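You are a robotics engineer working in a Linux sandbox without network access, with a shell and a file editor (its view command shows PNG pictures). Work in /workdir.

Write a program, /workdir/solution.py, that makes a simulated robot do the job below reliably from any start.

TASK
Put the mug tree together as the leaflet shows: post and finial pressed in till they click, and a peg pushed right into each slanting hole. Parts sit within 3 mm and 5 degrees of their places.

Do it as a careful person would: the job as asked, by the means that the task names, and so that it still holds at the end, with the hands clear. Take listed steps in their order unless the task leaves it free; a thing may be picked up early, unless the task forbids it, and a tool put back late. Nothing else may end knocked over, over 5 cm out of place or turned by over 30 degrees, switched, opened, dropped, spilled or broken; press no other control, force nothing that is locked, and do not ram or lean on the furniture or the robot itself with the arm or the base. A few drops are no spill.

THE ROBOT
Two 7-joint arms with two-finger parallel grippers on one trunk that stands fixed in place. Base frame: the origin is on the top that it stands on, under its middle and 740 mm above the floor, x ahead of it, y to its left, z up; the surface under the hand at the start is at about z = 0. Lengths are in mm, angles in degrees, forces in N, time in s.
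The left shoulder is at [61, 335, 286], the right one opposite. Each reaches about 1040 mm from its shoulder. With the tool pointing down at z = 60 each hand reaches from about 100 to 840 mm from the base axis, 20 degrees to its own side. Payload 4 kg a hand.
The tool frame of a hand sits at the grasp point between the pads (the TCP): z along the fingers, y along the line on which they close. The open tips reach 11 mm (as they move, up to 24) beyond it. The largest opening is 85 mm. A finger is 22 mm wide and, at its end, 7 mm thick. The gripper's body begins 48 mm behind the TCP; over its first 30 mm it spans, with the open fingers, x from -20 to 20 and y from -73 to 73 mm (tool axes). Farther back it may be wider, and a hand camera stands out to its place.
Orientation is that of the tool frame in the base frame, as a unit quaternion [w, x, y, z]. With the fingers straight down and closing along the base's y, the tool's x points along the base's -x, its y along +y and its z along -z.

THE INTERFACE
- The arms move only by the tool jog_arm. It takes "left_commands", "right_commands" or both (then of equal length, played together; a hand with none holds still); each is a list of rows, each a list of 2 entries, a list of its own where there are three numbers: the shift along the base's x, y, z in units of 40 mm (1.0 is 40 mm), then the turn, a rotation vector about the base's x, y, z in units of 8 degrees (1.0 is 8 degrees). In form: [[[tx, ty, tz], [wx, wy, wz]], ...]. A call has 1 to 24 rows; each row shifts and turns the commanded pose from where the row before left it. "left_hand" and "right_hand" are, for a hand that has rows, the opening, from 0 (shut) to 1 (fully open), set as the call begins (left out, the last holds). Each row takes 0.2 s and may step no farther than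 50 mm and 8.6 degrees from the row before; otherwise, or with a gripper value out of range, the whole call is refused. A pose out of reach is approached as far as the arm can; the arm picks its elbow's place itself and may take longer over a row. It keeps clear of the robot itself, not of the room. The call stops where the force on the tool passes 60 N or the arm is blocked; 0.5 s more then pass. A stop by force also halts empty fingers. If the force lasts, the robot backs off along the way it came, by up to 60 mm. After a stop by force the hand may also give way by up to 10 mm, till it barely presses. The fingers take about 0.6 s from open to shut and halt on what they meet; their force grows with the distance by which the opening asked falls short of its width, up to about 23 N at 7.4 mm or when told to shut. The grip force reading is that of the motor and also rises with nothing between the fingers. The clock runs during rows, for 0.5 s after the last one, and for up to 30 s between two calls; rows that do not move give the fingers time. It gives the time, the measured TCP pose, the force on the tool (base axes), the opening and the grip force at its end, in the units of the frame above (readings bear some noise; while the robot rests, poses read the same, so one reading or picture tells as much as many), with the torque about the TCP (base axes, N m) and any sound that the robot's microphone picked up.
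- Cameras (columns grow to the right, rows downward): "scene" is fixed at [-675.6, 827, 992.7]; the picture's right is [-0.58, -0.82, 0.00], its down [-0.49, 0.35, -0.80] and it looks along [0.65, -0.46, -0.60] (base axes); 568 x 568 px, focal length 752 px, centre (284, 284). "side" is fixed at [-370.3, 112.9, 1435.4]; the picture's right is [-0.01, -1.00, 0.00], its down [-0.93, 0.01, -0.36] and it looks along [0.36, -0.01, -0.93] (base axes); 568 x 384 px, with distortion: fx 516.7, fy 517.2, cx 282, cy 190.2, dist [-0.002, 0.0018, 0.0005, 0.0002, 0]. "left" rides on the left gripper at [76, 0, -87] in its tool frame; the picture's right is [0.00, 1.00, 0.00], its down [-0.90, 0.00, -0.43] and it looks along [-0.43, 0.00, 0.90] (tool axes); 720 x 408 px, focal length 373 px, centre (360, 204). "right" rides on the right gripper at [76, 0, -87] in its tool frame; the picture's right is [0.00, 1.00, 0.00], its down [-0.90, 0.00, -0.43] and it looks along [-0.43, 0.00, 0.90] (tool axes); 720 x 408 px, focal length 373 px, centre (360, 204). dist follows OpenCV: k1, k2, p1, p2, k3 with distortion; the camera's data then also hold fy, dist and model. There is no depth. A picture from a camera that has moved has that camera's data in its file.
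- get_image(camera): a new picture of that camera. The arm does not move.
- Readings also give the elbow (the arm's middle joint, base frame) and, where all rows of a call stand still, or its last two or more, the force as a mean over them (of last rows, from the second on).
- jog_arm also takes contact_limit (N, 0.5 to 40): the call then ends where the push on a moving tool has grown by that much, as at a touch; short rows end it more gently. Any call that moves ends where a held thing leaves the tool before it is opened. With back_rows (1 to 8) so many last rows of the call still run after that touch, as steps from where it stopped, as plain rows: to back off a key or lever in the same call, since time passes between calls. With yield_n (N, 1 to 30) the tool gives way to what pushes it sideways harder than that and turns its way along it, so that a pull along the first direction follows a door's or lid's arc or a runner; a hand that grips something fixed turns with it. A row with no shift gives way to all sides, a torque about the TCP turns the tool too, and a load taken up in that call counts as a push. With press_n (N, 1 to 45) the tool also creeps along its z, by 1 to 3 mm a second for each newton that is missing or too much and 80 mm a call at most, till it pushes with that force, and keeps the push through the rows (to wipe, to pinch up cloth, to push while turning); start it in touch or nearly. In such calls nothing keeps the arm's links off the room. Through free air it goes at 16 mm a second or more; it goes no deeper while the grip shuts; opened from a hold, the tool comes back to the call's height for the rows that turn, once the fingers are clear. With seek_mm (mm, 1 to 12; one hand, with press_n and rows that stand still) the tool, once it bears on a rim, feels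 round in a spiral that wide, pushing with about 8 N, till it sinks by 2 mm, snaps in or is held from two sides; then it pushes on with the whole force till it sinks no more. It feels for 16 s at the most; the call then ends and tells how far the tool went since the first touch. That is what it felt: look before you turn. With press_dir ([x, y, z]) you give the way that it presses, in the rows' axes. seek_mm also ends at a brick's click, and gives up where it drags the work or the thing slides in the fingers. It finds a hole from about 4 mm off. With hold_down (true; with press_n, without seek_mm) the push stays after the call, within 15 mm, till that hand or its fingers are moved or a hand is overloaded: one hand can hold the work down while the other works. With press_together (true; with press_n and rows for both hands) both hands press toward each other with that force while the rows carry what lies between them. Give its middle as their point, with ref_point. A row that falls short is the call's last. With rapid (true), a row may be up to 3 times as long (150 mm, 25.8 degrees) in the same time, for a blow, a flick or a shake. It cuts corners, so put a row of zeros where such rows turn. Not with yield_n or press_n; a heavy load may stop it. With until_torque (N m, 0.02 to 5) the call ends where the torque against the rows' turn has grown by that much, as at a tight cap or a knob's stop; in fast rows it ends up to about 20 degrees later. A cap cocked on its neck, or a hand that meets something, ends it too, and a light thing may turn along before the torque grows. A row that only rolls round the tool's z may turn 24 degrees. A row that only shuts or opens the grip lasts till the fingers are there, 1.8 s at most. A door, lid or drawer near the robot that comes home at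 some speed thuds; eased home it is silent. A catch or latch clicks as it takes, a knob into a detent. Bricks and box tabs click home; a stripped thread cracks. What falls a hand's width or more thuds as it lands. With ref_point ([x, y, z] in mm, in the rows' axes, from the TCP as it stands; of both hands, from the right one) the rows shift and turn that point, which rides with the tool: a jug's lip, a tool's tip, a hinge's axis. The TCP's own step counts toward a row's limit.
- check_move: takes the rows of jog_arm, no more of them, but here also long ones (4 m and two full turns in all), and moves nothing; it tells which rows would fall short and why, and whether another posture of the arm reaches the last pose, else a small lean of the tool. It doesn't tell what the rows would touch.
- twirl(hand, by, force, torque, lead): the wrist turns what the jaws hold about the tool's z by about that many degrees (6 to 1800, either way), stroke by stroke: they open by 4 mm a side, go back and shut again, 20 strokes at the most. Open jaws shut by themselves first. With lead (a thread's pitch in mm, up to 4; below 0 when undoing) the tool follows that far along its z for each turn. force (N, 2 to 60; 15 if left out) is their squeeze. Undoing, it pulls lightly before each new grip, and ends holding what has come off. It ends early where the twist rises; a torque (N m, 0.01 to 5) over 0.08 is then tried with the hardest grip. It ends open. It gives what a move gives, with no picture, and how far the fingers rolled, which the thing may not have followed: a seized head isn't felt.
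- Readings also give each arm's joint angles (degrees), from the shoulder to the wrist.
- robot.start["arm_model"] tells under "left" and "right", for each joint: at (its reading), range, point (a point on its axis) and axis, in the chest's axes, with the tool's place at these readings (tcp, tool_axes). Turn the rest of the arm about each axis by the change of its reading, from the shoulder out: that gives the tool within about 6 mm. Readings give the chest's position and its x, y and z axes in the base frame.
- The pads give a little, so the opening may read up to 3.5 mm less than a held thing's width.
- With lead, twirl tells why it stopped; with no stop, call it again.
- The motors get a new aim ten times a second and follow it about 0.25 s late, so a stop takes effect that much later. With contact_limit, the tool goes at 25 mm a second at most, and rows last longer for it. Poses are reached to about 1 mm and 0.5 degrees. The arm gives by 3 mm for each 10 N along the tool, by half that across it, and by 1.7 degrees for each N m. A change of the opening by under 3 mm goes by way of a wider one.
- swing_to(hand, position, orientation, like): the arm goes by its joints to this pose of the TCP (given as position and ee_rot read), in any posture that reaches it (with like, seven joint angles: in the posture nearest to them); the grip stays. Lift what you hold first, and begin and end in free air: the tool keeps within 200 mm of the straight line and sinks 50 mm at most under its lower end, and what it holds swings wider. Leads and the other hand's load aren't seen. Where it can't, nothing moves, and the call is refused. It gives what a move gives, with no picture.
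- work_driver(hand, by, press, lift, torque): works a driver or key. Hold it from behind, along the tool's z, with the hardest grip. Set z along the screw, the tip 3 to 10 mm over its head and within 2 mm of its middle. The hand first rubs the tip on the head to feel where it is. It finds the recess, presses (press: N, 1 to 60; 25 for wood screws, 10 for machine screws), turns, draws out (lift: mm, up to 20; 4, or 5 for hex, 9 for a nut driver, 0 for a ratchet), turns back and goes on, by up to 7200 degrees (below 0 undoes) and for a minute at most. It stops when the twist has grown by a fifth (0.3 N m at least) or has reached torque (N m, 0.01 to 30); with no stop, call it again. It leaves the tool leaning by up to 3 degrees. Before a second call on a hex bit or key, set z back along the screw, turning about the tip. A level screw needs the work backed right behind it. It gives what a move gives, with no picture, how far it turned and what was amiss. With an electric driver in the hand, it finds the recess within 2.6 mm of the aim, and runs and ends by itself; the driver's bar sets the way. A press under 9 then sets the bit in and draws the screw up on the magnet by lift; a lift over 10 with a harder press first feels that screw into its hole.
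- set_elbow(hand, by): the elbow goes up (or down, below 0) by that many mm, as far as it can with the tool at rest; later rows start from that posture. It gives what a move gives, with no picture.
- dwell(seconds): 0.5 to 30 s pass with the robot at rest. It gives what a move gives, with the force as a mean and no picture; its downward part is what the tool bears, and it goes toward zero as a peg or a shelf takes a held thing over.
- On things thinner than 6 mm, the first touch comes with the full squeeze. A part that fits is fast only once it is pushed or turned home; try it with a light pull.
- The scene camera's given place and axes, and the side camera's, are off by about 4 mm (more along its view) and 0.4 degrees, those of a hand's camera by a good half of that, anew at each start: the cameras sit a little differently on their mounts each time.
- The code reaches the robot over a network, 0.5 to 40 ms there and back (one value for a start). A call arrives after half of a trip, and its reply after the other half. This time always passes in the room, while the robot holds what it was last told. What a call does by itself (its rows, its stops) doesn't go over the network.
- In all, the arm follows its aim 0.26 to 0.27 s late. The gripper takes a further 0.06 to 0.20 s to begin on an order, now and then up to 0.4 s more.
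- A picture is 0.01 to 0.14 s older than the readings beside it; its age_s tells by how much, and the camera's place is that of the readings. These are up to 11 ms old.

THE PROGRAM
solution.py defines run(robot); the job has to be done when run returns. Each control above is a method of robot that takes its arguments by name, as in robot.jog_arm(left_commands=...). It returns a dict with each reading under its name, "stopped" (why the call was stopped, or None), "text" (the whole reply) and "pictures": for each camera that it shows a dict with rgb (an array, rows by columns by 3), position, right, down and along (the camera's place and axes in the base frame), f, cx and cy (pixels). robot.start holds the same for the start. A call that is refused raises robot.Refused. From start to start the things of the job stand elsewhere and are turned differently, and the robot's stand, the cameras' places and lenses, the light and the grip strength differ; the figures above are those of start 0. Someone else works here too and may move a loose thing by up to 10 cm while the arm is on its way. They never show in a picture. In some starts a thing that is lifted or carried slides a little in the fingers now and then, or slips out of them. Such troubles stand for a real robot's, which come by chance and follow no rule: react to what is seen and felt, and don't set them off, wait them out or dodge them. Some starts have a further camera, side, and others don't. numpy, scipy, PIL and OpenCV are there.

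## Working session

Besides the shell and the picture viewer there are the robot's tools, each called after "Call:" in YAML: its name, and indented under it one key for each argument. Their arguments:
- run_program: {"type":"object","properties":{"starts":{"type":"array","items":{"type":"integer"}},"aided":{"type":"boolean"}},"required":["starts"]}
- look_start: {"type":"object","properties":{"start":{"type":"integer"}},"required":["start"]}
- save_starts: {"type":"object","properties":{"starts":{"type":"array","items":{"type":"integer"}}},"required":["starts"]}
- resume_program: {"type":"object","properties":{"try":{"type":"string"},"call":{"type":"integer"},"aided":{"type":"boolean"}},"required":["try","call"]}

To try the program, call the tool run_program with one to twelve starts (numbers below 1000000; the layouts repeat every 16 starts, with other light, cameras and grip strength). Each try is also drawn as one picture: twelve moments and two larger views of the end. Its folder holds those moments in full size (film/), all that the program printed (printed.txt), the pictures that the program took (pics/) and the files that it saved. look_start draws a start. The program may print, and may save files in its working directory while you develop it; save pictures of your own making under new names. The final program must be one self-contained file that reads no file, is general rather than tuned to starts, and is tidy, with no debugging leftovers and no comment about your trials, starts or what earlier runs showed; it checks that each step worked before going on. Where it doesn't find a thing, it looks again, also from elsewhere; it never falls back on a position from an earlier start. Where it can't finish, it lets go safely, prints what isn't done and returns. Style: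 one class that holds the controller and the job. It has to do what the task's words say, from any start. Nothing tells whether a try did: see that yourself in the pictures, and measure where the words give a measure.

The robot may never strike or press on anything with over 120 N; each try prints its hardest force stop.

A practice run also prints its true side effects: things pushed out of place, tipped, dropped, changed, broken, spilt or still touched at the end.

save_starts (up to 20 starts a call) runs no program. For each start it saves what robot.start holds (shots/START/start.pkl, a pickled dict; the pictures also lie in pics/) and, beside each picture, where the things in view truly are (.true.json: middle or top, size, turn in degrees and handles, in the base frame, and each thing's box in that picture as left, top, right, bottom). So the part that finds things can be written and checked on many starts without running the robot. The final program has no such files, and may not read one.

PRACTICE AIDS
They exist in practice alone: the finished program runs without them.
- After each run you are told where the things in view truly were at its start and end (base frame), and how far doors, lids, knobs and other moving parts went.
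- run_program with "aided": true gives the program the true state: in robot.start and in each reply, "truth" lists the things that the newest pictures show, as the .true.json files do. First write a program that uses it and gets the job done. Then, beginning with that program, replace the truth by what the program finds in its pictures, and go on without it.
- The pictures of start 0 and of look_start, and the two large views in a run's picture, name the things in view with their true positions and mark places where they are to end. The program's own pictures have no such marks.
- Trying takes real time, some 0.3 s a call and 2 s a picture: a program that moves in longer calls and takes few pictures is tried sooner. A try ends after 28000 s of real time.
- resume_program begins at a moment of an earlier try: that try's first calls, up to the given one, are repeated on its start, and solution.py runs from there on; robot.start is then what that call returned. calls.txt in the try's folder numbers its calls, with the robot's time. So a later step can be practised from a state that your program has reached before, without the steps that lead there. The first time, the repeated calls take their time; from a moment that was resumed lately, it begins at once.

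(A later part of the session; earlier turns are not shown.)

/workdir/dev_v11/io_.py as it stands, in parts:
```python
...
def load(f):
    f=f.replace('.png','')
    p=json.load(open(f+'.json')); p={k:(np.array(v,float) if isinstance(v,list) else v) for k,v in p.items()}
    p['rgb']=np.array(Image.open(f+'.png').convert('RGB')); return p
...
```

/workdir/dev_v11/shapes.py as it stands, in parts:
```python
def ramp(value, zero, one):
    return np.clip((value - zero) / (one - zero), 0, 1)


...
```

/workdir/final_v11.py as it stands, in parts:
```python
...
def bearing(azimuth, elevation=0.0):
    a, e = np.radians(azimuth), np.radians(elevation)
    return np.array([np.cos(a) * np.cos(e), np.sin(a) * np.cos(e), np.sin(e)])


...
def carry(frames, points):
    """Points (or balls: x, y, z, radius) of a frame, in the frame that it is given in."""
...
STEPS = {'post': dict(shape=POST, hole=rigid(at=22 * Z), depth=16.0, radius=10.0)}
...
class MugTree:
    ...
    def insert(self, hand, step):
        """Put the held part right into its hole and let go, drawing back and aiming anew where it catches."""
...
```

```bash
cd /workdir && cat dev/ck.py dev/dbg.py; ls runs/047_start20006 | grep -v fit; cat dev/t62.py | head -60; cat dev/find.py
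```

```text
CHECK=True

# ---- development helpers
Failed=RuntimeError
import time, pickle, traceback, os
np.set_printoptions(precision=2, suppress=True, linewidth=200)
LOG=open('log.txt','w'); LOOKS=open('looks.pkl','wb')
def log(*a): print(*a,file=LOG,flush=True)
def extra(r): return [l for l in r['text'].split('\n') if not l.startswith(('left_','right_','chest','time_s')) and 'joints allow' not in l and not l.startswith(('head pan','stops so'))]
def tr(r,n='m'): return [(t['name'][-4:],t['centre'],t['yaw'],t['tilt']) for t in r.get('truth',[]) if t['name'].startswith(('mug','maple')) and n in t['name']]
def brief(F): return f"{F[:3,3].round(1)} el {np.degrees(np.arcsin(np.clip(F[2,2],-1,1))):.1f} az {np.degrees(np.arctan2(F[1,2],F[0,2])):.1f} yaw {np.degrees(np.arctan2(F[1,0],F[0,0])):.1f}"
class Dev(MugTree):
    ncall=0; nfit=0; quiet=0; depth=0
    def call(s,c,**a):
        try: ret=super().call(c,**a)
        except s.robot.Refused as e: log('   REFUSED',c,np.round(a.get('like',0)),np.round(a.get('position',0)),str(e)[:200]); raise
        except Failed: s.ncall+=1; log('   LOST',s.ncall,extra(s.now)); raise
        s.ncall+=1; r=s.now
        if c=='dwell': return ret
        h=a.get('hand') or ('left' if 'left_commands' in a else 'right')
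        d=''
        if c=='swing_to' and abs(s.joints(h)-a['like']).max()>8: d=f"dq {s.joints(h)-a['like']}"
        log('   ',s.ncall,c[:5],h[0],*[f'{k}={float(v):.2f}' for k,v in a.items() if k not in('hand','position','orientation','like','press_dir') and 'commands' not in k],f"t={r['time_s']}",r[h+'_position'],'F',r[h+'_force'],'o',r[h+'_opening'],'q',np.round(s.joints(h)).astype(int).tolist(),d,extra(r) or '')
        return ret
    def fit(s,views,bodies,*a,**k):
        fr,sh=super().fit(views,bodies,*a,**k)
        if s.quiet: return fr,sh
        s.nfit+=1
        for j,(b,F) in enumerate(zip(bodies,fr)):
            c=carry(F,b['shape']['length']/2*Z); T=[t for t in s.now.get('truth',[]) if b['shape']['name'] in t['name'] and t['name'].startswith('m')]
            if b['shape']['name']=='tree': c=carry(F,126*Z); T=[t for t in s.now.get('truth',[]) if t['name']=='mug tree post']
            t=min(T,key=lambda t:np.linalg.norm(c-t['centre'])) if T else None
            log(f"  fit{s.nfit}",[v['n'] for v in views][:3],b['shape']['name'],brief(F),f"share {sh[j]:.2f}/{s.dbg['expected'][j]:.0f}",'d',s.dbg['state'][12+7*j:18+7*j],t and f"err {(c-t['centre']).round(1)} {t['tilt']} {t['yaw']}")
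        if len(views)<=3:
            out=[]; keep=s.mount; s.mount=s.dbg['mount']
            for v in views:
                im=v['rgb'].astype(np.uint8)[...,::-1].copy(); im[v['sight']<150]//=2
                for (w,m),es in zip(s.dbg['marks'],np.split(s.dbg['miss'],np.cumsum([len(m['miss']) for _,m in s.dbg['marks']]))):
                    if w['n']==v['n']:
                        for q,e in zip(m['at']+es[:,None]*m['normals'],es): cv2.circle(im,tuple(int(round(x*16)) for x in q),12,(0,255,0) if abs(e)<1.2 else (0,0,255),-1,cv2.LINE_AA,4)
                out.append(im)
            s.mount=keep; cv2.imwrite(f'fit{s.nfit:03d}.jpg',np.hstack(out))
        return fr,sh
    def candidates(s,views,shape,ground):
        s.quiet=1; r=sorted(super().candidates(views,shape,ground),key=lambda r:-r[0]); s.quiet=0
        log('  cand',shape['name'],[(round(float(a),2),F[:3,3].round().tolist(),round(float(F[2,2]),1)) for a,F in r[:8]]); return r
    def swing_to_best(s,h,j,c,p):
        log('  best',h,p,np.sort(c)[:3],np.isfinite(c).sum(),len(c)); return super().swing_to_best(h,j,c,p)
    def view(s,h,p):
        v=super().view(h,p); s.ncall+=1; v['n']=s.ncall
        pickle.dump(dict(n=s.ncall,hand=h,now={k:x for k,x in s.now.items() if k!='pictures'},given=v['given'],state={k:getattr(s,k) for k in('mount','mount_doubt','tree','done','table_tint')},held={k:(p['shape']['name'],p['grasp']) for k,p in s.held.items()}),LOOKS); LOOKS.flush()
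        return v
    def measure(s,h,v,tilt=None,**k):
        super().measure(h,v,tilt,**k)
        if tilt: log('  tip',carry(np.linalg.inv(s.hole(s.step)),s.carried(h)[:3,3]),'lean',np.degrees((np.linalg.inv(s.hole(s.step))@s.carried(h))[:2,2]),'tree tilt',np.degrees(s.tree[:2,2]))
    def in_hole(s,v,step):
        s.quiet=len(v)>2 or len(s.done)<2 and step!=getattr(s,'step',0); F=super().in_hole(v,step); s.quiet=0
        if F is None: return F
        return F
    def judge(s,step,F,**k):
        super().judge(step,F,**k)
        if F is None: return
        R=np.linalg.inv(s.seat(step))@F; c=carry(F,44.5*Z); T=[t for t in s.now.get('truth',[]) if t['name']=='maple peg' and np.linalg.norm(c-t['centre'])<8]; r=''
        if T and step in PEG_STEPS:
            h=bearing(T[0]['yaw']); x=(h-Z*(h@F[:3,2])/F[2,2])@pose(c,F[:3,2],s.hole(step)[:3,0])[:3,:3]
            r=f"TRUE tilt {T[0]['tilt']} roll {(np.degrees(np.arctan2(x[1],x[0]))+15)%30-15:+.1f} tree {[round((t['yaw']-np.degrees(np.arctan2(s.tree[1,0],s.tree[0,0]))+90)%180-90,1) for t in s.now['truth'] if t['name']=='mug tree post']}".replace('np.float64','')
        log('  judge',step,'OK ' if step in s.done else 'BAD',R[:3,3].round(1),f'sag {-np.degrees(R[0,2]):.2f} aside {np.degrees(R[1,2]):+.2f}',r)
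    def effort(s,t,st):
        r=super().effort(t,st); log('  effort',r); return r
def traced(name):
    f=getattr(Dev,name)
    def g(s,*a,**k):
        t=time.process_time(); log('>',name,*[x for x in a if isinstance(x,str)],f"call {s.ncall} t={s.now['time_s']}")
        try: return f(s,*a,**k)
        except Failed as e:
            if not hasattr(e,'told'): log('FAILED',name,e); e.told=1
            raise
        finally:
            if name in('survey','carry_out'): log('<',name,f'cpu {time.process_time()-t:.1f}')
    setattr(Dev,name,g)
for n in 'survey inspect fetch shove lay_down turn_tree offer slide press draw_out carry_out'.split(): traced(n)
def run(robot):
    s=Dev(robot); t=time.time()
    try: s.assemble()
    except Exception: log(traceback.format_exc()); print(traceback.format_exc()[-600:])
    log('END',sorted(s.done),time.time()-t,time.process_time(),tr(s.now))
_co=Dev.carry_out
def _carry_out(s,step):
    d={k:v for k,v in s.__dict__.items() if k not in('robot','now','dbg','relief')}; d['relief']=s.relief.astype(np.float16)
    d['loose']={k:dict(p,shape=p['shape']['name']) for k,p in s.loose.items()}; d['held']={k:dict(p,shape=p['shape']['name']) for k,p in s.held.items()}
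    import gzip; s.step=step
    if CHECK: pickle.dump(d,gzip.open(f'ck{s.ncall}.gz','wb',1))
    return _co(s,step)
Dev.carry_out=_carry_out; CHECK=False
def rolls(r):
    T=r.get('truth',[]); p=[t for t in T if t['name']=='mug tree post']
    if not p: return ''
    c=np.array(p[0]['centre']); o={}
    for t in T:
        d=np.array(t['centre'])-c
        if t['name']=='maple peg' and np.hypot(*d[:2])<47 and t['centre'][2]>100:
            az=np.degrees(np.arctan2(d[1],d[0])); k=int(round((az-p[0]['yaw'])/60))%6; e=np.radians(t['yaw']-p[0]['yaw']-60*k)
            o[(0,2,4,1,3,5)[k]]=f"{t['tilt']}/{(np.degrees(np.arctan2(np.sin(e),-np.cos(e)/np.cos(np.radians(t['tilt']))))+15)%30-15:+3.0f}"
    return f"t={r['time_s']:.0f} yaw {p[0]['yaw']:.0f} "+' '.join(o.get(k,'  --  ') for k in range(6))
calls.txt
ck106.gz
ck138.gz
ck201.gz
ck244.gz
ck281.gz
ck320.gz
ck363.gz
ck419.gz
ck66.gz
film
film.png
log.txt
looks.pkl
pics
printed.txt
solution.py
from plan import *
import functools; print=functools.partial(print,file=sys.stderr)
orig=Sim.park; n=[0]
def park(s,hand):
    try: return orig(s,hand)
    except RuntimeError:
        middle, side = s.tree[1, 3], OUTWARD[hand]
        spots = list(itertools.product((240, 320), (220, 290, 380, 480), (430, 500), range(0, 360, 45)))
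        tools = np.array([pose((x, middle + side * out, z), -Z, bearing(angle)) for x, out, z, angle in spots])
        print(hand,s.bounds,s.tool(hand)[:3,3].round(),s.forward(s.arms[hand],s.joints(hand)[None])[1][0,[1,3,5]].round().tolist())
        print(s.hand_room(hand,tools,s.riders(hand)).reshape(16,8).max(1).round())
        print(np.isfinite(s.best_postures(hand,tools[:,None],s.riders(hand))[1]).reshape(16,8).sum(1))
        print(np.isfinite(s.best_postures(hand,tools[:,None],s.riders(hand),s.elbow_room(s.other(hand)))[1]).reshape(16,8).sum(1))
        n[0]+=1
        if n[0]==2: sys.exit()
        raise
Sim.park=park
trial(int(sys.argv[1]))

    # ---------------------------------------------------------------- finding things

    def match(self, views, shape, frames):
        """For each of many poses: how much more of the shape's wood shows inside its outline than around it."""
        heights = np.linspace(0.04, 0.96, 12) * shape['length']
        radii, axes = girth(shape, heights)[:, None], frames[:, None, :3, 2]
        spine = frames[:, None, :3, 3] + heights[:, None] * axes
        ends = frames[:, None, :3, 3] + np.repeat([-5, shape['length'] + 5], 3)[:, None] * axes
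        sums = np.zeros((2, 2, len(frames)))
        for view in views:
            side = unit(np.cross(axes, spine - self.camera(view)[:3, 3]))
            inside = np.hstack([spine + way * radii * side for way in (-0.65, 0.65)])
            around = np.hstack([spine + way * (1.15 * radii + 3) * side for way in (-1, 1)] + [ends])
            sums += [np.sum(self.look_up(view, shape['wood'], points), 2) for points in (inside, around)]
        return sums[0, 0] / np.maximum(sums[0, 1], 10) - sums[1, 0] / np.maximum(sums[1, 1], 1)

    def search(self, views, part, widen=1.0, tries=150):
        """The body at the pose that matches best within its doubt, and how well that matches."""
        best = np.zeros(6)
        for scale in np.array([1, 0.5, 0.25]) * widen:
            changes = np.vstack([best, best + self.random.normal(0, scale, (tries, 6)) * part['doubt']])
            scores = self.match(views, part['shape'], displaced(part, changes)['frame'])
            scores -= 0.02 * np.linalg.norm(changes / part['doubt'], axis=1)
            best = changes[scores.argmax()]
        return displaced(part, best), scores.max()

    def agreement(self, views, kind, height, least=2):
        """For each cell of the map, the share of the views that show this stuff at that height over it."""
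        total, count = np.sum([self.look_up(view, kind, CELLS + height * Z) for view in views], 0)
        return total / np.maximum(count, least)

    def find_foot(self, views, ground):
        radius = np.hypot(*np.mgrid[-16:17, -16:17]) * CELL
        disc, ring = radius < 60, abs(radius - 75) < 5
        cherry = self.agreement(views, 'cherry', 12, len(views) / 3)
        score = cv2.filter2D(cherry, -1, disc / disc.sum() - 0.5 * ring / ring.sum()) * ground
        return CELLS.reshape(-1, 3)[score.argmax()] if score.max() > 0.4 else None

    def chart(self, views):
        """Map the walls and the leaflets; gives the heights of all else on the table, and where that may be."""
        def shown(kind, height):
            return np.any([self.look_up(view, kind, CELLS + height * Z)[0] > 0.7 for view in views], 0)

        def patches(mask, least):
            labels = ndimage.label(ndimage.binary_opening(mask))[0]
            return (np.bincount(labels.ravel())[labels] * CELL ** 2 > least) & (labels > 0)

        self.bare |= patches(shown('table', 0), 20000)
        self.paper |= shown('paper', 0)
        self.boards = self.agreement(views, 'oak', 18) > 0.65
        xs, ys = (np.percentile(values, (0.1, 99.9)) for values in CELLS[self.bare, :2].T)
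        self.fence(xs[1], *ys)
        x, y = CELLS[..., 0], CELLS[..., 1]
        table = (x > xs[0] + 10) & (y > ys[0] + 10) & (y < ys[1] - 10)
        leaflets = patches(self.paper & ~self.bare & table & (x > xs[0] + 200) & (x < xs[1] - 20), 8000)
        edge = np.where(leaflets, x, x.max()).min(0)
        plain = (edge == x.max()) | (self.bare & (x == edge - CELL)).any(0)
        edge = ndimage.grey_opening(np.minimum(edge, np.interp(y[0], y[0, plain], edge[plain])), 31)
        behind = np.maximum(x - edge + 1.5 * CELL, 0)
        self.leaflets = np.minimum(behind / np.tan(np.radians(LEAFLET_LEAN)), LEAFLET_HEIGHT)
        heights = np.full(x.shape, 80.0)
        for height in (60, 40, 20, 0):
            heights[shown('table', height) | shown('paper', height) | (shown('oak', height) & (height > 0))] = height
        ground = table & (behind == 0)
        return ndimage.grey_opening(heights * ground, 2), ground

    def fence(self, front, right, left):
        """Widen the space that is known to be free of walls."""
        self.bounds = np.maximum(self.bounds, (front, -right, left))
        for name, outward, bound in zip(('front', 'right', 'left'), (X, -Y, Y), self.bounds):
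            self.solids[name] = -np.append(outward, bound)[None]

    def fence_verges(self):
        """Keep high over the table on both sides of the kit, where other work has rods too thin to be mapped."""
        ys = np.concatenate([self.tree[1, 3] + (-200, 200), *(self.balls[name][:, 1] for name in self.loose)])
        for name, side in OUTWARD.items():
            self.solids[name + ' verge'] = np.array([[0, -side, 0, -max(side * ys) - 180], [0, 0, 1, VERGE_HEIGHT]])

    def set_relief(self, heights):
        """Tabulate the distance from the leaflets and from the low things that are not known by their shapes."""
        balls = np.vstack([*self.balls.values(), (20, 0, 0, 55)])
        for x, y, _, radius in balls[balls[:, 2] < 80]:
            heights = np.where(np.hypot(CELLS[..., 0] - x, CELLS[..., 1] - y) < radius + 7, 20 * self.boards, heights)
        levels = np.arange(0, LEAFLET_HEIGHT + 3 * CELL, CELL)
        free = levels + CELL / 2 > np.maximum(heights, self.leaflets)[..., None]
        self.relief = (ndimage.distance_transform_edt(free, CELL) - 0.6 * CELL).astype(np.float32)

    def candidates(self, views, shape, ground):
        """Likely poses of parts of a shape that stand or lie on this ground, each with how well it fits."""
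        length, thick, inner = shape['length'], shape['profile'][1].max(), ndimage.binary_erosion(ground, iterations=2)
        for height, standing in ((min(0.8 * length, 85), True), (thick, False), (thick + 15, False)):
            wooden = self.agreement(views, shape['wood'], height) > 0.6
            labels, count = ndimage.label(wooden & ground, np.ones((3, 3)))
            for patch in (labels == label + 1 for label in range(count)):
                points, centre = CELLS[patch], CELLS[patch].mean(0)
                if standing:
                    guesses = [body(shape, rigid(at=centre + rise * Z), rigid(at=centre), (4, 4, 0.7, 0.7, 0.7, 0.1))
                               for rise in ((0.5, 8) if shape is FINIAL else (0.5,))]
                elif len(points) * CELL ** 2 > 0.4 * length * thick and inner[patch].mean() > 0.3:
                    along = np.linalg.svd(points - centre, full_matrices=False)[2][0]
                    pivots = [pose(centre + height * Z, way, Z) for way in (along, -along)]
                    guesses = [body(shape, pivot @ rigid(at=-length / 2 * Z), pivot, (3, 4, length / 12, 6, 4, 0.1))
                               for pivot in pivots]
                else:
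                    continue
                for guess, score in (self.search(views, guess, tries=60) for guess in guesses):
                    if score > 0.25:
                        (frame,), (share,) = self.fit(views, [guess], (6, 4, 2))
                        yield share + score / 2 + 0.1 * standing, frame

    def find_parts(self, views, ground):
        """Find the loose parts that are still wanted."""
        ground = ground & (np.linalg.norm(CELLS - self.tree[:3, 3] * (1, 1, 0), axis=2) > 69)
        wanted = [STEPS[step]['shape']['name'] for step in STEPS if step not in self.done]
        for part in [*self.held.values(), *self.loose.values()]:
            if part['shape']['name'] in wanted:
                wanted.remove(part['shape']['name'])
        found = [(score, shape, frame) for shape in (POST, PEG, FINIAL) if shape['name'] in wanted
                 for score, frame in self.candidates(views, shape, ground)]
        for score, shape, frame in sorted(found, key=lambda entry: -entry[0]):
            balls = carry(frame, shape['balls'])
            known = np.vstack([self.balls[name] for name in ['tree', *self.loose]])
            apart = cdist(balls[:, :3], known[:, :3]) - known[:, 3]
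            if score > 0.65 and shape['name'] in wanted and apart.min() > -2 and balls[:, 2].min() > 0:
                wanted.remove(shape['name'])
                self.note(f"{shape['name']} {len(self.loose)}", shape, frame)
        self.square_pegs()
        return not wanted

    def square_pegs(self):
        """Pegs that stand in their board are taken to have an edge along its rows."""
        pegs = [part for part in self.loose.values() if part['shape'] is PEG and part['frame'][2, 2] > 0.95]
        steps = [complex(*(a['frame'] - b['frame'])[:2, 3]) for a, b in itertools.combinations(pegs, 2)]
        along_rows = [step ** 4 for step in steps if abs(np.log(abs(step) / 76)) > 0.2 and abs(step) < 114]
        if along_rows:
            self.board_turn = np.degrees(np.angle(sum(along_rows))) / 4
        for peg in pegs:
            peg['frame'] = pose(peg['frame'][:3, 3], peg['frame'][:3, 2], bearing(self.board_turn + FACET / 2))

    def forget(self, name):
        self.loose.pop(name, None)
        self.balls.pop(name, None)

    def centre(self, name):
        return carry(self.loose[name]['frame'], self.loose[name]['shape']['length'] / 2 * Z)

    def note(self, name, shape, frame):
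        self.loose[name], self.balls[name] = dict(shape=shape, frame=frame), carry(frame, shape['balls'])

    # ---------------------------------------------------------------- the tree

    def hole(self, step, tree=None):
        return (self.tree if tree is None else tree) @ STEPS[step]['hole']

    def seat(self, step, tree=None):
        return self.hole(step, tree) @ rigid(at=-STEPS[step]['depth'] * Z)

    def rest(self, step, share=1.0):
        """The pose in which a step's part comes to rest, or on a share of the way down to it."""
        sag = share * EDGE_SAG * (step in PEG_STEPS)
        return self.seat(step) @ rigid(at=6 * Z) @ rigid(turn(Y, -sag)) @ rigid(at=-6 * Z)

    def filled(self):
        """The steps whose holes have a part in them, whether it sits well or not."""
        return self.done | (self.loose.keys() & STEPS.keys())

    def trunk(self):
        return TRUNK if 'post' in self.done else FOOT

    def set_tree(self, frame):
        self.tree = frame
        parts = [carry(self.rest(step), STEPS[step]['shape']['balls']) for step in self.done - {'post'}]
        self.balls['tree'] = np.vstack([carry(frame, self.trunk()['balls']), *parts])

    def tree_body(self, tilt=0.1):
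        """The tree as it stands, with its open holes."""
        shape = self.trunk()
        for step in set(STEPS if 'post' in self.done else ['post']) - self.filled():
            if not any(self.inside(hand, step) for hand in self.held):
                shape = drilled(shape, [STEPS[step]['hole']], STEPS[step]['radius'])
        upright = pose(self.tree[:3, 3] * (1, 1, 0), Z, self.tree[:3, 0])
        return body(shape, upright, upright, (4, 4, 0.2, tilt, tilt, 3))

    def find_turn(self, views, span):
        """The tree's pose at the turn within a span that shows the most holes or pegs where they belong."""
        angles = np.arange(-span, span + 1, 1.5)
        trees, scores = spun(self.tree, angles), -abs(angles) / 1000
        for view, step in itertools.product(views, PEG_STEPS):
            holes = self.hole(step, trees)
            mouths, outward = holes[:, :3, 3], unit(holes[:, :3, 2] * (1, 1, 0))
            facing = ramp((unit(self.camera(view)[:3, 3] - mouths) * outward).sum(1), 0.15, 0.4)
            inside = self.look_up(view, 'light', carry(holes, [(0, 0, 0), (0, 3, 0), (0, -3, 0)]))[0]
            around = np.minimum(*(self.look_up(view, 'light', mouths + rise * Z)[0] for rise in (-10, 10)))
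            scores += facing * ramp(inside / (around[:, None] + 1), 0.8, 0.4).mean(1) * (inside.min(1) > 0)
            if step in self.filled():
                shanks = carry(holes, [(-0.09 * z, 0, z) for z in (15, 30, 45, 60)])
                scores += self.look_up(view, 'maple', shanks)[0].mean(1) / 2
        if scores.max() < 0.4:
            raise RuntimeError('the holes of the post are not to be seen')
        return trees[ndimage.uniform_filter1d(scores, 3).argmax()]

    def locate_tree(self, views, span=0, learn=False):
        """Fit the tree near where it is thought to be, first looking for its turn within a span of degrees."""
        if span and 'post' in self.done:
            (self.tree,), _ = self.fit(views, [dict(self.tree_body(), shape=TRUNK)], (12, 6, 3))
            self.tree = self.find_turn(views, span)
        (frame,), (share,) = self.fit(views, [self.tree_body()], learn=learn)
        if share < 0.35:
            raise RuntimeError('the tree is not where it was')
        self.set_tree(frame)

    def past_tree(self, views):
        """The views without what the foot and the post hide."""
        return [self.veiled(view, carry(self.tree, self.trunk()['balls'])) for view in views]

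    def in_hole(self, views, step):
        """The pose of the part that is in a step's hole, if one is."""
        seat, lean = self.rest(step), 3 if step in PEG_STEPS else 0.7
        views = self.past_tree(views)
        guess, score = self.search(views, body(STEPS[step]['shape'], seat, seat, (0.5, 0.5, 4, lean, lean, 0.1)))
        (frame,), (share,) = self.fit(views, [guess], (4, 2, 1, 0.7))
        return pose(frame[:3, 3], frame[:3, 2], seat[:3, 0]) if score > 0.25 and share > 0.35 else None

    def short_of(self, step, frame):
        """How far a part is from the bottom of a step's hole."""
        return (frame - self.seat(step))[:3, 3] @ self.seat(step)[:3, 2]

    def aside(self, step, frame):
        """By how many degrees a peg points to the side of its hole's axis."""
        return np.degrees(frame[:3, 2] @ self.hole(step)[:3, 1])

    def judge(self, step, frame, doubt=0.0):
        """Count a step as done if its part, seen at this pose, sits well; else note the part for touching up."""
        good, on_facet = step in self.done, False
        self.done.discard(step)
        self.forget(step)
        if frame is not None:
            short = self.short_of(step, frame)
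            if step in PEG_STEPS:
                sag, aside = SLANT - np.degrees(np.arcsin(frame[2, 2])), self.aside(step, frame)
                good = max(sag + 0.35, np.hypot(sag, min(abs(aside), 0.75 * sag))) < MOST_LEAN + doubt
                on_facet = sag * ramp(short, 11, 1) > EDGE_SAG + 0.5
            if good and short < 1.8:
                self.done.add(step)
            else:
                self.note(step, STEPS[step]['shape'], frame @ rigid(turn(Z, 0 if on_facet else FACET / 2)))
        self.set_tree(self.tree)
```

```bash
cd /workdir && cat > dev/t70.py <<'EOF'
import sys,glob,pickle,json,os,numpy as np,cv2
sys.path.insert(0,'/workdir')
import importlib.util
sp=importlib.util.spec_from_file_location('S','/workdir/final_v11.py'); S=importlib.util.module_from_spec(sp); sp.loader.exec_module(S)
def looks(d):
    f=open(d+'/looks.pkl','rb')
    while 1:
        try: yield pickle.load(f)
        except Exception: return
rows=[]
for d in sorted(glob.glob('runs/04[3457]_start*')):
    acc={h:{'foot':[],'post':[],'peg':[]} for h in S.HANDS}; tt={}
    for L in looks(d):
        st=L['state']; h=L['hand']
        if st['tree'] is None: continue
        p=f"{d}/pics/{L['n']:03d}_{h}.png"
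        if not os.path.exists(p): continue
        J=json.load(open(p[:-3]+'json')); f=J.get('f') or J.get('focal') 
        rgb=cv2.imread(p)[...,::-1].astype(np.float32); sm=cv2.GaussianBlur(rgb,(0,0),0.7)+2
        tint=np.log(sm[...,::2]/sm[...,1:2])-st['table_tint'][h]; tt[h]=st['table_tint'][h]
        cam=L['given']@st['mount'][h]
        def samp(P):
            loc=S.carry(np.linalg.inv(cam),P); loc=loc[loc[:,2]>30]
            px=(np.array([J['cx'],J['cy']])+f*loc[:,:2]/loc[:,2:]).round().astype(int)
            px=px[(px[:,0]>0)&(px[:,0]<719)&(px[:,1]>0)&(px[:,1]<407)]
            t=tint[px[:,1],px[:,0]]; w,y=t[:,0]-.18,-.17-t[:,1]
            return np.column_stack([np.hypot(w,y),np.degrees(np.arctan2(w,y)),sm[px[:,1],px[:,0]].max(1)])
        acc[h]['foot'].append(samp(S.carry(st['tree'],[45*S.bearing(a)+18*S.Z for a in range(0,360,10)])))
        if 'post' in st['done']: acc[h]['post'].append(samp(S.carry(st['tree'],[z*S.Z for z in range(40,240,5)])))
        for s in st['done']:
            if 'peg' in s: acc[h]['peg'].append(samp(S.carry(st['tree']@S.STEPS[s]['hole'],[(-.06*z,0,z) for z in range(20,60,5)])))
    out=d[5:].ljust(16)
    for h in S.HANDS:
        out+=f" | {h[0]} {tt[h][0]:+.2f},{tt[h][1]:+.2f}"
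        for k in acc[h]:
            a=np.vstack(acc[h][k]); a=a[(a[:,0]>(0.3 if k!='peg' else .1))&(a[:,1]>-10)&(a[:,1]<80)&(a[:,2]>45)]
            out+=f" {k} {np.median(a[:,0]):.2f} {np.percentile(a[:,1],20):.0f}/{np.median(a[:,1]):.0f}/{np.percentile(a[:,1],80):.0f}"
    print(out)
EOF
python3 dev/t70.py
```

```text
043_start100     | l -0.07,+0.05 foot 0.57 44/46/51 post 0.63 42/46/49 peg 0.59 27/42/48 | r -0.10,+0.05 foot 0.54 33/44/49 post 0.60 43/45/50 peg 0.41 22/32/45
numpy/_core/fromnumeric.py:3860: RuntimeWarning: Mean of empty slice.
  return _methods._mean(a, axis=axis, dtype=dtype,
numpy/_core/_methods.py:144: RuntimeWarning: invalid value encountered in divide
  ret = ret.dtype.type(ret / rcount)
Traceback (most recent call last):
  File "/workdir/dev/t70.py", line 37, in <module>
    out+=f" {k} {np.median(a[:,0]):.2f} {np.percentile(a[:,1],20):.0f}/{np.median(a[:,1]):.0f}/{np.percentile(a[:,1],80):.0f}"
                                         ~~~~~~~~~~~~~^^^^^^^^^^^
IndexError: index -1 is out of bounds for axis 0 with size 0
```

```bash
cd /workdir && grep -n -E "fit|FAILED|^>|cand" runs/047_start20006/log.txt | head -50 | cut -c1-220
```

```text
3:> survey call 2 t=2.1
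35:  fit1 [6, 10, 14] foot [161.9  46.4  -0.2] el 89.9 az -110.2 yaw -0.0 share 0.91/740 d [-3.12  1.39 -0.24  0.05 -0.02 -0.  ] None
36:  cand post [(0.53, [128.0, -244.0, 2.0], 1.0), (0.28, [154.0, -157.0, 13.0], 0.1), (0.27, [80.0, -410.0, 32.0], 0.0), (0.25, [84.0, -370.0, 20.0], -0.0), (0.23, [153.0, -142.0, 37.0], -0.0)]
37:  cand peg [(1.19, [268.0, 199.0, 0.0], 1.0), (1.18, [213.0, 199.0, 0.0], 1.0), (1.08, [268.0, 253.0, 0.0], 1.0), (1.04, [213.0, 253.0, 1.0], 1.0), (1.0, [158.0, 199.0, 0.0], 1.0), (0.97, [158.0, 253.0, 0.0], 1.0), (0
38:  cand finial [(1.34, [-0.0, -238.0, 1.0], 1.0), (1.31, [1.0, -237.0, 4.0], 1.0), (0.88, [-15.0, -256.0, 24.0], 0.1), (0.85, [15.0, -217.0, 27.0], 0.1), (0.82, [-23.0, -255.0, 17.0], 0.1), (0.74, [14.0, -224.0, 21.0],
59:  fit2 [6, 10, 14] foot [162.   46.4  -0.2] el 89.9 az -117.6 yaw 0.0 share 0.92/1348 d [-3.03  1.36 -0.25  0.07 -0.03  0.  ] None
60:  cand post [(1.0, [133.0, -223.0, 1.0], 1.0), (0.34, [60.0, -410.0, 50.0], -0.1), (0.3, [166.0, -159.0, 14.0], 0.1), (0.26, [166.0, -164.0, -3.0], 0.3), (0.25, [63.0, -355.0, 45.0], -0.1)]
62:> carry_out post call 66 t=123.2
63:> fetch post call 66 t=123.2
68:  fit3 [71] post [ 133.5 -222.4    0.8] el 89.6 az -108.6 yaw 60.0 share 0.75/224 d [ 1.34  1.63 -0.25 -0.45  0.33  0.01] None
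74:  fit4 [78] post [ 133.6 -223.5   72. ] el 89.3 az -107.1 yaw 60.3 share 0.55/185 d [-1.73  0.29 -0.98 -0.09 -0.06  0.04] None
75:  fit5 [78] post [ 133.6 -223.6   72.2] el 89.3 az -109.0 yaw 59.0 share 0.51/184 d [ 0.27  0.34 -0.11 -0.16 -0.15  0.08] None
76:  fit6 [78] post [ 133.6 -223.5   72.1] el 89.3 az -108.6 yaw 60.8 share 0.53/184 d [ 0.18  0.58 -0.21  0.03 -0.39 -0.04] None
77:  fit7 [78] post [ 132.6 -225.2   68.2] el 89.7 az -93.1 yaw 60.2 share 0.52/184 d [-2.56  0.18 -3.95 -0.26 -0.42  0.14] None
78:  fit8 [78] post [ 133.8 -223.3   72.8] el 89.4 az -103.0 yaw 60.9 share 0.51/185 d [ 3.06 -0.05  4.68 -0.38 -2.48  0.22] None
79:  fit9 [78] post [ 130.2 -228.5   61. ] el 89.0 az 39.9 yaw 57.9 share 0.32/204 d [-1.   -0.12 -4.66 -0.2   0.32  0.12] None
80:  fit10 [78] post [ 134.7 -222.7   80.3] el 88.7 az -127.0 yaw 59.3 share 0.40/189 d [-0.13  0.36  5.16 -0.63 -1.59  0.35] None
81:  fit11 [78] post [ 131.8 -226.2   53.7] el 89.7 az 0.1 yaw 58.7 share 0.26/234 d [  1.92  -0.34   5.25  -1.03 -14.67   0.61] None
82:  fit12 [78] post [ 133.6 -223.5   42.2] el 89.3 az -105.8 yaw 60.9 share 0.28/227 d [ 0.67 -0.06 -2.45 -0.22 -2.86  0.13] None
83:> offer left post call 78 t=146.8
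90:  fit13 [82, 86] post [161.4  45.   46.3] el 89.6 az 63.5 yaw 14.4 share 0.65/392 d [ 1.48 -0.21  1.96 -0.95  1.03  0.56] None
91:  fit13 [82, 86] foot [163.5  45.4  -0. ] el 90.0 az -18.2 yaw -0.0 share 0.26/92 d [ 1.57 -0.93 -0.04  0.01  0.02 -0.03] None
92:  fit14 [82, 86] post [161.2  45.1  46. ] el 89.5 az 42.4 yaw 16.5 share 0.65/390 d [-3.54 -0.48  3.31 -2.48  2.29  1.48] None
93:  fit14 [82, 86] foot [163.6  45.5  -0. ] el 90.0 az -43.6 yaw -0.0 share 0.28/95 d [ 1.6  -0.9  -0.04  0.01  0.01 -0.02] None
94:  fit15 [82, 86] post [161.4  45.1  46. ] el 89.6 az 84.7 yaw 14.0 share 0.65/386 d [ 3.    0.79  0.35 -0.4  -0.64  0.19] None
95:  fit15 [82, 86] foot [163.4  45.6  -0. ] el 90.0 az -32.4 yaw -0.0 share 0.27/95 d [ 1.39 -0.71 -0.03  0.01  0.01 -0.03] None
96:  fit16 [82, 86] post [161.4  45.   45.9] el 89.6 az 83.4 yaw 15.4 share 0.65/388 d [ 1.15  0.53 -1.59  0.11  0.4  -0.08] None
97:  fit16 [82, 86] foot [163.4  45.6  -0. ] el 90.0 az -37.6 yaw -0.0 share 0.27/95 d [ 1.42 -0.76 -0.04  0.01  0.01 -0.03] None
98:  fit17 [82, 86] post [160.   45.1  61. ] el 88.4 az 14.1 yaw 11.2 share 0.30/369 d [-0.78  0.35  0.93 -0.06  1.1   0.02] None
99:  fit17 [82, 86] foot [163.7  45.4  -0.1] el 89.9 az -51.3 yaw -0.0 share 0.30/96 d [ 1.7  -0.93 -0.12  0.05  0.04 -0.03] None
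100:  fit18 [82, 86] post [161.4  45.   45.8] el 89.6 az 77.5 yaw 16.5 share 0.65/385 d [-1.93  0.15 -5.63  0.28 -1.03 -0.17] None
101:  fit18 [82, 86] foot [163.4  45.6  -0.1] el 90.0 az -36.0 yaw -0.0 share 0.28/95 d [ 1.42 -0.8  -0.05  0.    0.01 -0.02] None
102:  fit19 [82, 86] post [159.9  45.5  60.5] el 88.6 az 14.3 yaw 14.7 share 0.29/364 d [-1.73  0.94  1.8   2.17 -0.14 -1.29] None
103:  fit19 [82, 86] foot [163.4  45.7  -0.1] el 90.0 az -2.3 yaw -0.0 share 0.28/94 d [ 1.44 -0.61 -0.06  0.    0.01 -0.01] None
104:  fit20 [82, 86] post [161.1  45.1  45.9] el 89.5 az 36.3 yaw 15.8 share 0.64/394 d [-2.44 -0.26 -7.28  1.31 -1.54 -0.75] None
105:  fit20 [82, 86] foot [163.5  45.4  -0.1] el 90.0 az -27.7 yaw -0.0 share 0.26/94 d [ 1.56 -1.01 -0.12  0.02  0.03 -0.02] None
106:  fit21 [82, 86] post [153.4  44.6  20.9] el 86.7 az 9.7 yaw 15.4 share 0.19/457 d [ 0.08  0.71 -0.23  0.53 -0.72 -0.32] None
107:  fit21 [82, 86] foot [163.5  45.7  -0.1] el 90.0 az -18.7 yaw -0.0 share 0.26/95 d [ 1.56 -0.67 -0.07  0.01  0.03 -0.03] None
108:FAILED offer the tree is not where it was
109:> draw_out left post call 86 t=162.6
119:> survey call 92 t=179.4
131:  fit22 [95, 99, 102] foot [161.9  46.3  -0.1] el 90.0 az -102.7 yaw 0.0 share 0.89/319 d [-3.05  1.3  -0.09  0.02 -0.   -0.  ] None
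132:  cand peg [(1.24, [268.0, 199.0, 1.0], 1.0), (1.16, [212.0, 200.0, 0.0], 1.0), (0.97, [268.0, 253.0, 2.0], 1.0), (0.95, [158.0, 254.0, 1.0], 1.0), (0.93, [214.0, 253.0, 1.0], 1.0), (0.77, [158.0, 200.0, 0.0], 1.0), 
133:  cand finial [(1.37, [-1.0, -238.0, 1.0], 1.0), (1.36, [2.0, -237.0, 7.0], 1.0), (1.01, [12.0, -229.0, 19.0], -0.0), (0.98, [24.0, -223.0, 33.0], -0.1), (0.92, [-25.0, -257.0, 19.0], -0.0), (0.88, [-25.0, -246.0, 25
135:> carry_out post call 106 t=207.8
136:> offer left post call 106 t=207.8
142:  fit23 [110, 113] post [180.5  62.8  55.9] el 82.4 az -135.6 yaw -133.9 share 0.30/368 d [ 1.69 -0.2  -2.59  0.48 -0.66 -0.27] None
143:  fit23 [110, 113] foot [163.2  45.1  -0.2] el 89.9 az -70.6 yaw 0.1 share 0.31/95 d [ 1.26 -1.18 -0.19  0.07  0.02  0.05] None
144:  fit24 [110, 113] post [180.1  63.3  41.9] el 82.8 az -135.4 yaw -136.1 share 0.59/433 d [ 1.   -1.59 -2.95 -0.01 -0.08  0.1 ] None
145:  fit24 [110, 113] foot [162.5  45.3  -0.1] el 89.9 az -63.3 yaw 0.0 share 0.31/93 d [ 0.54 -1.   -0.13  0.06  0.03  0.01] None
```

```bash
cd /workdir && python3 - <<'EOF'
import re
s=open('dev/t70.py').read()
s=s.replace("""    for L in looks(d):
        st=L['state']; h=L['hand']
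        if st['tree'] is None: continue
        p=f"{d}/pics/{L['n']:03d}_{h}.png"
""","""    pics=sorted([p for p in glob.glob(d+'/pics/*.png') if p.endswith(('left.png','right.png'))],key=lambda p:(int(os.path.basename(p).split('_')[0]),p))
    for L,p in zip(looks(d),pics):
        st=L['state']; h=L['hand']; assert h in os.path.basename(p),(p,L['n'])
        if st['tree'] is None: continue
""")
s=s.replace("""            out+=f" {k}""","""            if len(a): out+=f" {k}""")
open('dev/t70.py','w').write(s)
EOF
python3 dev/t70.py
```

```text
Traceback (most recent call last):
  File "/workdir/dev/t70.py", line 15, in <module>
    st=L['state']; h=L['hand']; assert h in os.path.basename(p),(p,L['n'])
                                       ^^^^^^^^^^^^^^^^^^^^^^^^
AssertionError: ('runs/043_start100/pics/013_right.png', 17)
```

```bash
cd /workdir && python3 - <<'EOF'
s=open('dev/t70.py').read()
s=s.replace("""    for L,p in zip(looks(d),pics):
        st=L['state']; h=L['hand']; assert h in os.path.basename(p),(p,L['n'])
""","""    PP=np.array([json.load(open(p[:-3]+'json'))['position'] for p in pics]); NN=np.array([int(os.path.basename(p).split('_')[0]) for p in pics])
    for L in looks(d):
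        st=L['state']; h=L['hand']; e=np.linalg.norm(PP-L['given'][:3,3],axis=1); k=(e+abs(NN-L['n'])*.01).argmin(); p=pics[k]
        if e[k]>0.5: continue
""")
open('dev/t70.py','w').write(s)
EOF
python3 dev/t70.py
```

```text
043_start100     | l -0.07,+0.05 foot 0.61 44/46/49 post 0.71 41/42/44 peg 0.25 20/22/40 | r -0.10,+0.05 foot 0.60 44/47/49 post 0.64 43/44/46 peg 0.24 20/23/30
043_start101     | l -0.14,+0.11 foot 0.61 45/46/50 post 0.68 43/45/46 peg 0.23 23/24/29 | r -0.13,+0.11 foot 0.58 44/46/50 post 0.64 45/46/47 peg 0.22 21/24/28
043_start102     | l -0.16,+0.11 foot 0.62 45/47/50 post 0.69 42/44/48 peg 0.26 23/24/27 | r -0.12,+0.11 foot 0.60 45/48/52 post 0.68 42/44/45 peg 0.25 22/24/28
043_start105     | l -0.12,+0.11 foot 0.60 45/47/49 post 0.68 42/44/45 peg 0.24 20/22/25 | r -0.12,+0.07 foot 0.59 44/47/49 post 0.65 43/44/46 peg 0.24 21/23/27
043_start107     | l -0.18,+0.15 foot 0.61 45/47/52 post 0.72 42/43/46 peg 0.28 23/25/29 | r -0.19,+0.15 foot 0.61 45/47/51 post 0.66 43/45/46 peg 0.25 23/25/30
043_start108     | l -0.11,+0.13 foot 0.62 45/47/50 post 0.70 42/44/46 peg 0.26 21/23/26 | r -0.15,+0.14 foot 0.61 45/47/50 post 0.67 43/44/46 peg 0.25 22/24/30
043_start111     | l -0.14,+0.06 foot 0.64 45/47/49 post 0.75 41/42/44 peg 0.26 24/26/29 | r -0.12,+0.05 foot 0.60 46/48/51 post 0.67 43/44/47 peg 0.25 22/24/28
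043_start115     | l -0.16,+0.12 foot 0.61 45/47/51 post 0.68 42/44/48 peg 0.26 23/25/33 | r -0.15,+0.09 foot 0.59 45/47/51 post 0.68 43/44/46 peg 0.26 22/24/27
044_start103     | l -0.16,+0.13 foot 0.61 45/48/51 post 0.68 43/44/47 peg 0.26 22/24/30 | r -0.17,+0.14 foot 0.61 45/47/50 post 0.66 44/45/47 peg 0.25 22/24/28
044_start104     | l -0.18,+0.13 foot 0.61 45/47/50 post 0.69 42/44/45 peg 0.25 22/23/28 | r -0.11,+0.09 foot 0.61 45/46/49 post 0.66 43/44/48 peg 0.24 21/22/25
044_start106     | l -0.32,+0.23 foot 0.62 47/48/52 post 0.67 44/45/48 peg 0.25 25/27/30 | r -0.16,+0.12 foot 0.61 46/47/50 post 0.68 43/44/46 peg 0.25 22/24/32
044_start109     | l -0.15,+0.14 foot 0.62 44/47/51 post 0.70 42/43/46 peg 0.26 22/25/29 | r -0.16,+0.14 foot 0.61 45/47/51 post 0.66 44/45/47 peg 0.25 23/25/29
044_start110     | l -0.10,+0.07 foot 0.61 44/46/50 post 0.68 42/44/48 peg 0.25 20/23/28 | r -0.10,+0.08 foot 0.58 45/47/50 post 0.64 44/45/46 peg 0.24 21/23/27
044_start112     | l -0.13,+0.15 foot 0.61 45/47/50 post 0.69 43/44/46 peg 0.25 22/24/29 | r -0.12,+0.11 foot 0.59 45/46/50 post 0.65 44/45/48 peg 0.23 22/23/27
044_start113     | l -0.18,+0.17 foot 0.63 45/47/51 post 0.71 42/44/45 peg 0.26 23/25/28 | r -0.19,+0.17 foot 0.62 45/47/51 post 0.67 43/45/47 peg 0.24 23/24/28
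044_start114     | l -0.16,+0.13 foot 0.59 45/47/50 post 0.68 43/45/47 peg 0.24 22/24/28 | r -0.15,+0.13 foot 0.58 45/47/49 post 0.62 45/46/47 peg 0.23 22/24/32
045_start117     | l -0.15,+0.16 foot 0.62 45/47/50 post 0.69 43/44/46 peg 0.25 22/24/28 | r -0.19,+0.20 foot 0.61 46/47/51 post 0.66 44/46/48 peg 0.24 24/25/29
045_start121     | l -0.12,+0.11 foot 0.61 45/47/50 post 0.71 41/43/45 peg 0.25 20/23/29 | r -0.10,+0.10 foot 0.61 45/47/49 post 0.68 43/44/46 peg 0.25 21/24/29
045_start123     | l -0.18,+0.13 foot 0.62 45/47/51 post 0.71 42/43/47 peg 0.27 23/24/28 | r -0.15,+0.18 foot 0.61 45/47/51 post 0.67 43/45/46 peg 0.25 22/24/28
045_start127     | l -0.16,+0.14 foot 0.61 46/48/51 post 0.72 42/44/45 peg 0.26 24/25/28 | r -0.15,+0.13 foot 0.60 46/48/52 post 0.66 44/45/48 peg 0.24 23/25/28
045_start131     | l -0.17,+0.14 foot 0.62 45/47/51 post 0.69 43/44/48 peg 0.25 23/25/29 | r -0.21,+0.14 foot 0.62 46/48/50 post 0.68 43/45/46 peg 0.25 23/26/29
045_start137     | l -0.14,+0.13 foot 0.61 45/47/50 post 0.71 42/44/46 peg 0.26 22/24/28 | r -0.17,+0.14 foot 0.60 46/47/50 post 0.68 43/45/47 peg 0.26 22/24/29
045_start143     | l -0.13,+0.08 foot 0.60 46/48/51 post 0.71 42/44/45 peg 0.24 21/23/29 | r -0.06,+0.08 foot 0.59 46/48/51 post 0.64 44/46/50 peg 0.24 20/22/42
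045_start147     | l -0.13,+0.16 foot 0.60 46/48/51 post 0.66 44/46/50 peg 0.25 22/24/27 | r -0.14,+0.14 foot 0.61 45/47/50 post 0.67 44/45/47 peg 0.24 23/25/28
047_start20004   | l -0.12,+0.14 foot 0.61 45/47/50 post 0.70 42/43/45 peg 0.26 21/24/42 | r -0.11,+0.12 foot 0.63 44/46/49 post 0.70 42/44/46 peg 0.25 21/23/29
047_start20005   | l -0.18,+0.10 foot 0.63 44/47/50 post 0.71 42/43/45 peg 0.25 23/25/28 | r -0.20,+0.11 foot 0.62 45/47/51 post 0.69 42/44/46 peg 0.26 24/26/42
047_start20006   | l -0.19,+0.10 foot 0.61 45/47/51 post 0.71 41/43/46 peg 0.27 22/25/30 | r -0.17,+0.09 foot 0.61 45/47/50 post 0.68 42/44/45 peg 0.26 23/25/29
047_start20007   | l -0.20,+0.16 foot 0.62 45/47/51 post 0.68 43/44/46 peg 0.25 22/25/28 | r -0.15,+0.11 foot 0.61 45/47/50 post 0.69 43/44/46 peg 0.25 22/25/31
047_start20009   | l -0.18,+0.18 foot 0.61 45/47/50 post 0.71 43/44/46 peg 0.26 22/24/27 | r -0.15,+0.15 foot 0.60 45/48/51 post 0.67 43/45/47 peg 0.25 23/25/29
047_start20015   | l -0.15,+0.14 foot 0.60 46/48/52 post 0.71 42/44/45 peg 0.26 24/26/28 | r -0.16,+0.19 foot 0.60 46/48/52 post 0.66 44/46/49 peg 0.25 23/25/30
047_start20016   | l -0.18,+0.14 foot 0.61 45/47/51 post 0.69 42/44/46 peg 0.24 23/24/28 | r -0.19,+0.13 foot 0.60 45/47/50 post 0.65 44/45/48 peg 0.25 23/25/27
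047_start20017   | l -0.14,+0.10 foot 0.63 44/46/50 post 0.71 42/43/45 peg 0.24 21/23/28 | r -0.12,+0.10 foot 0.61 45/46/49 post 0.68 42/44/46 peg 0.23 21/23/27
047_start20018   | l -0.18,+0.18 foot 0.59 47/48/51 post 0.66 44/45/48 peg 0.25 22/24/26 | r -0.14,+0.14 foot 0.59 46/48/50 post 0.66 44/45/47 peg 0.25 21/23/27
047_start20019   | l -0.22,+0.12 foot 0.61 45/47/51 post 0.68 42/44/50 peg 0.26 23/25/28 | r -0.16,+0.09 foot 0.62 45/47/49 post 0.69 42/44/45 peg 0.25 23/25/28
047_start20027   | l -0.16,+0.09 foot 0.61 44/47/50 post 0.69 42/43/46 peg 0.26 22/24/28 | r -0.16,+0.10 foot 0.62 44/46/49 post 0.68 43/44/46 peg 0.25 22/24/35
047_start20030   | l -0.22,+0.14 foot 0.61 46/47/51 post 0.67 43/45/47 peg 0.25 23/25/30 | r -0.15,+0.09 foot 0.60 45/47/50 post 0.66 43/45/46 peg 0.25 22/24/40
```

```bash
cd /workdir && cat > dev/t71.py <<'EOF'
exec(open('dev/t70.py').read().split('rows=[]')[0])
d=sys.argv[1]; ns=[int(a) for a in sys.argv[2:]]
pics=[p for p in glob.glob(d+'/pics/*.png') if p.endswith(('left.png','right.png'))]
PP=np.array([json.load(open(p[:-3]+'json'))['position'] for p in pics]); NN=np.array([int(os.path.basename(p).split('_')[0]) for p in pics])
out=[]
for L in looks(d):
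    if L['n'] not in ns: continue
    st=L['state']; h=L['hand']; e=np.linalg.norm(PP-L['given'][:3,3],axis=1); k=(e+abs(NN-L['n'])*.01).argmin(); p=pics[k]
    im=cv2.imread(p); rgb=im[...,::-1].astype(np.float32); sm=cv2.GaussianBlur(rgb,(0,0),0.7)+2
    t=np.log(sm[...,::2]/sm[...,1:2])-st['table_tint'][h]; w,y=t[...,0]-.18,-.17-t[...,1]
    dep,hue=np.hypot(w,y),np.degrees(np.arctan2(w,y))
    cl=np.dstack([S.ramp(sm.max(2),25,45),S.ramp(dep,.25,.38),S.ramp(abs(hue-47),12,8)])*255
    out.append(np.hstack([im,cl.astype(np.uint8)])); print(p)
    np.save(f'/tmp/v{L["n"]}.npy',np.dstack([dep,hue,sm]))
cv2.imwrite('/tmp/cl.png',np.vstack(out))
EOF
python3 dev/t71.py runs/047_start20006 82 86 78
```

```text
runs/047_start20006/pics/099_left.png
runs/047_start20006/pics/104_left.png
runs/047_start20006/pics/109_right.png
```

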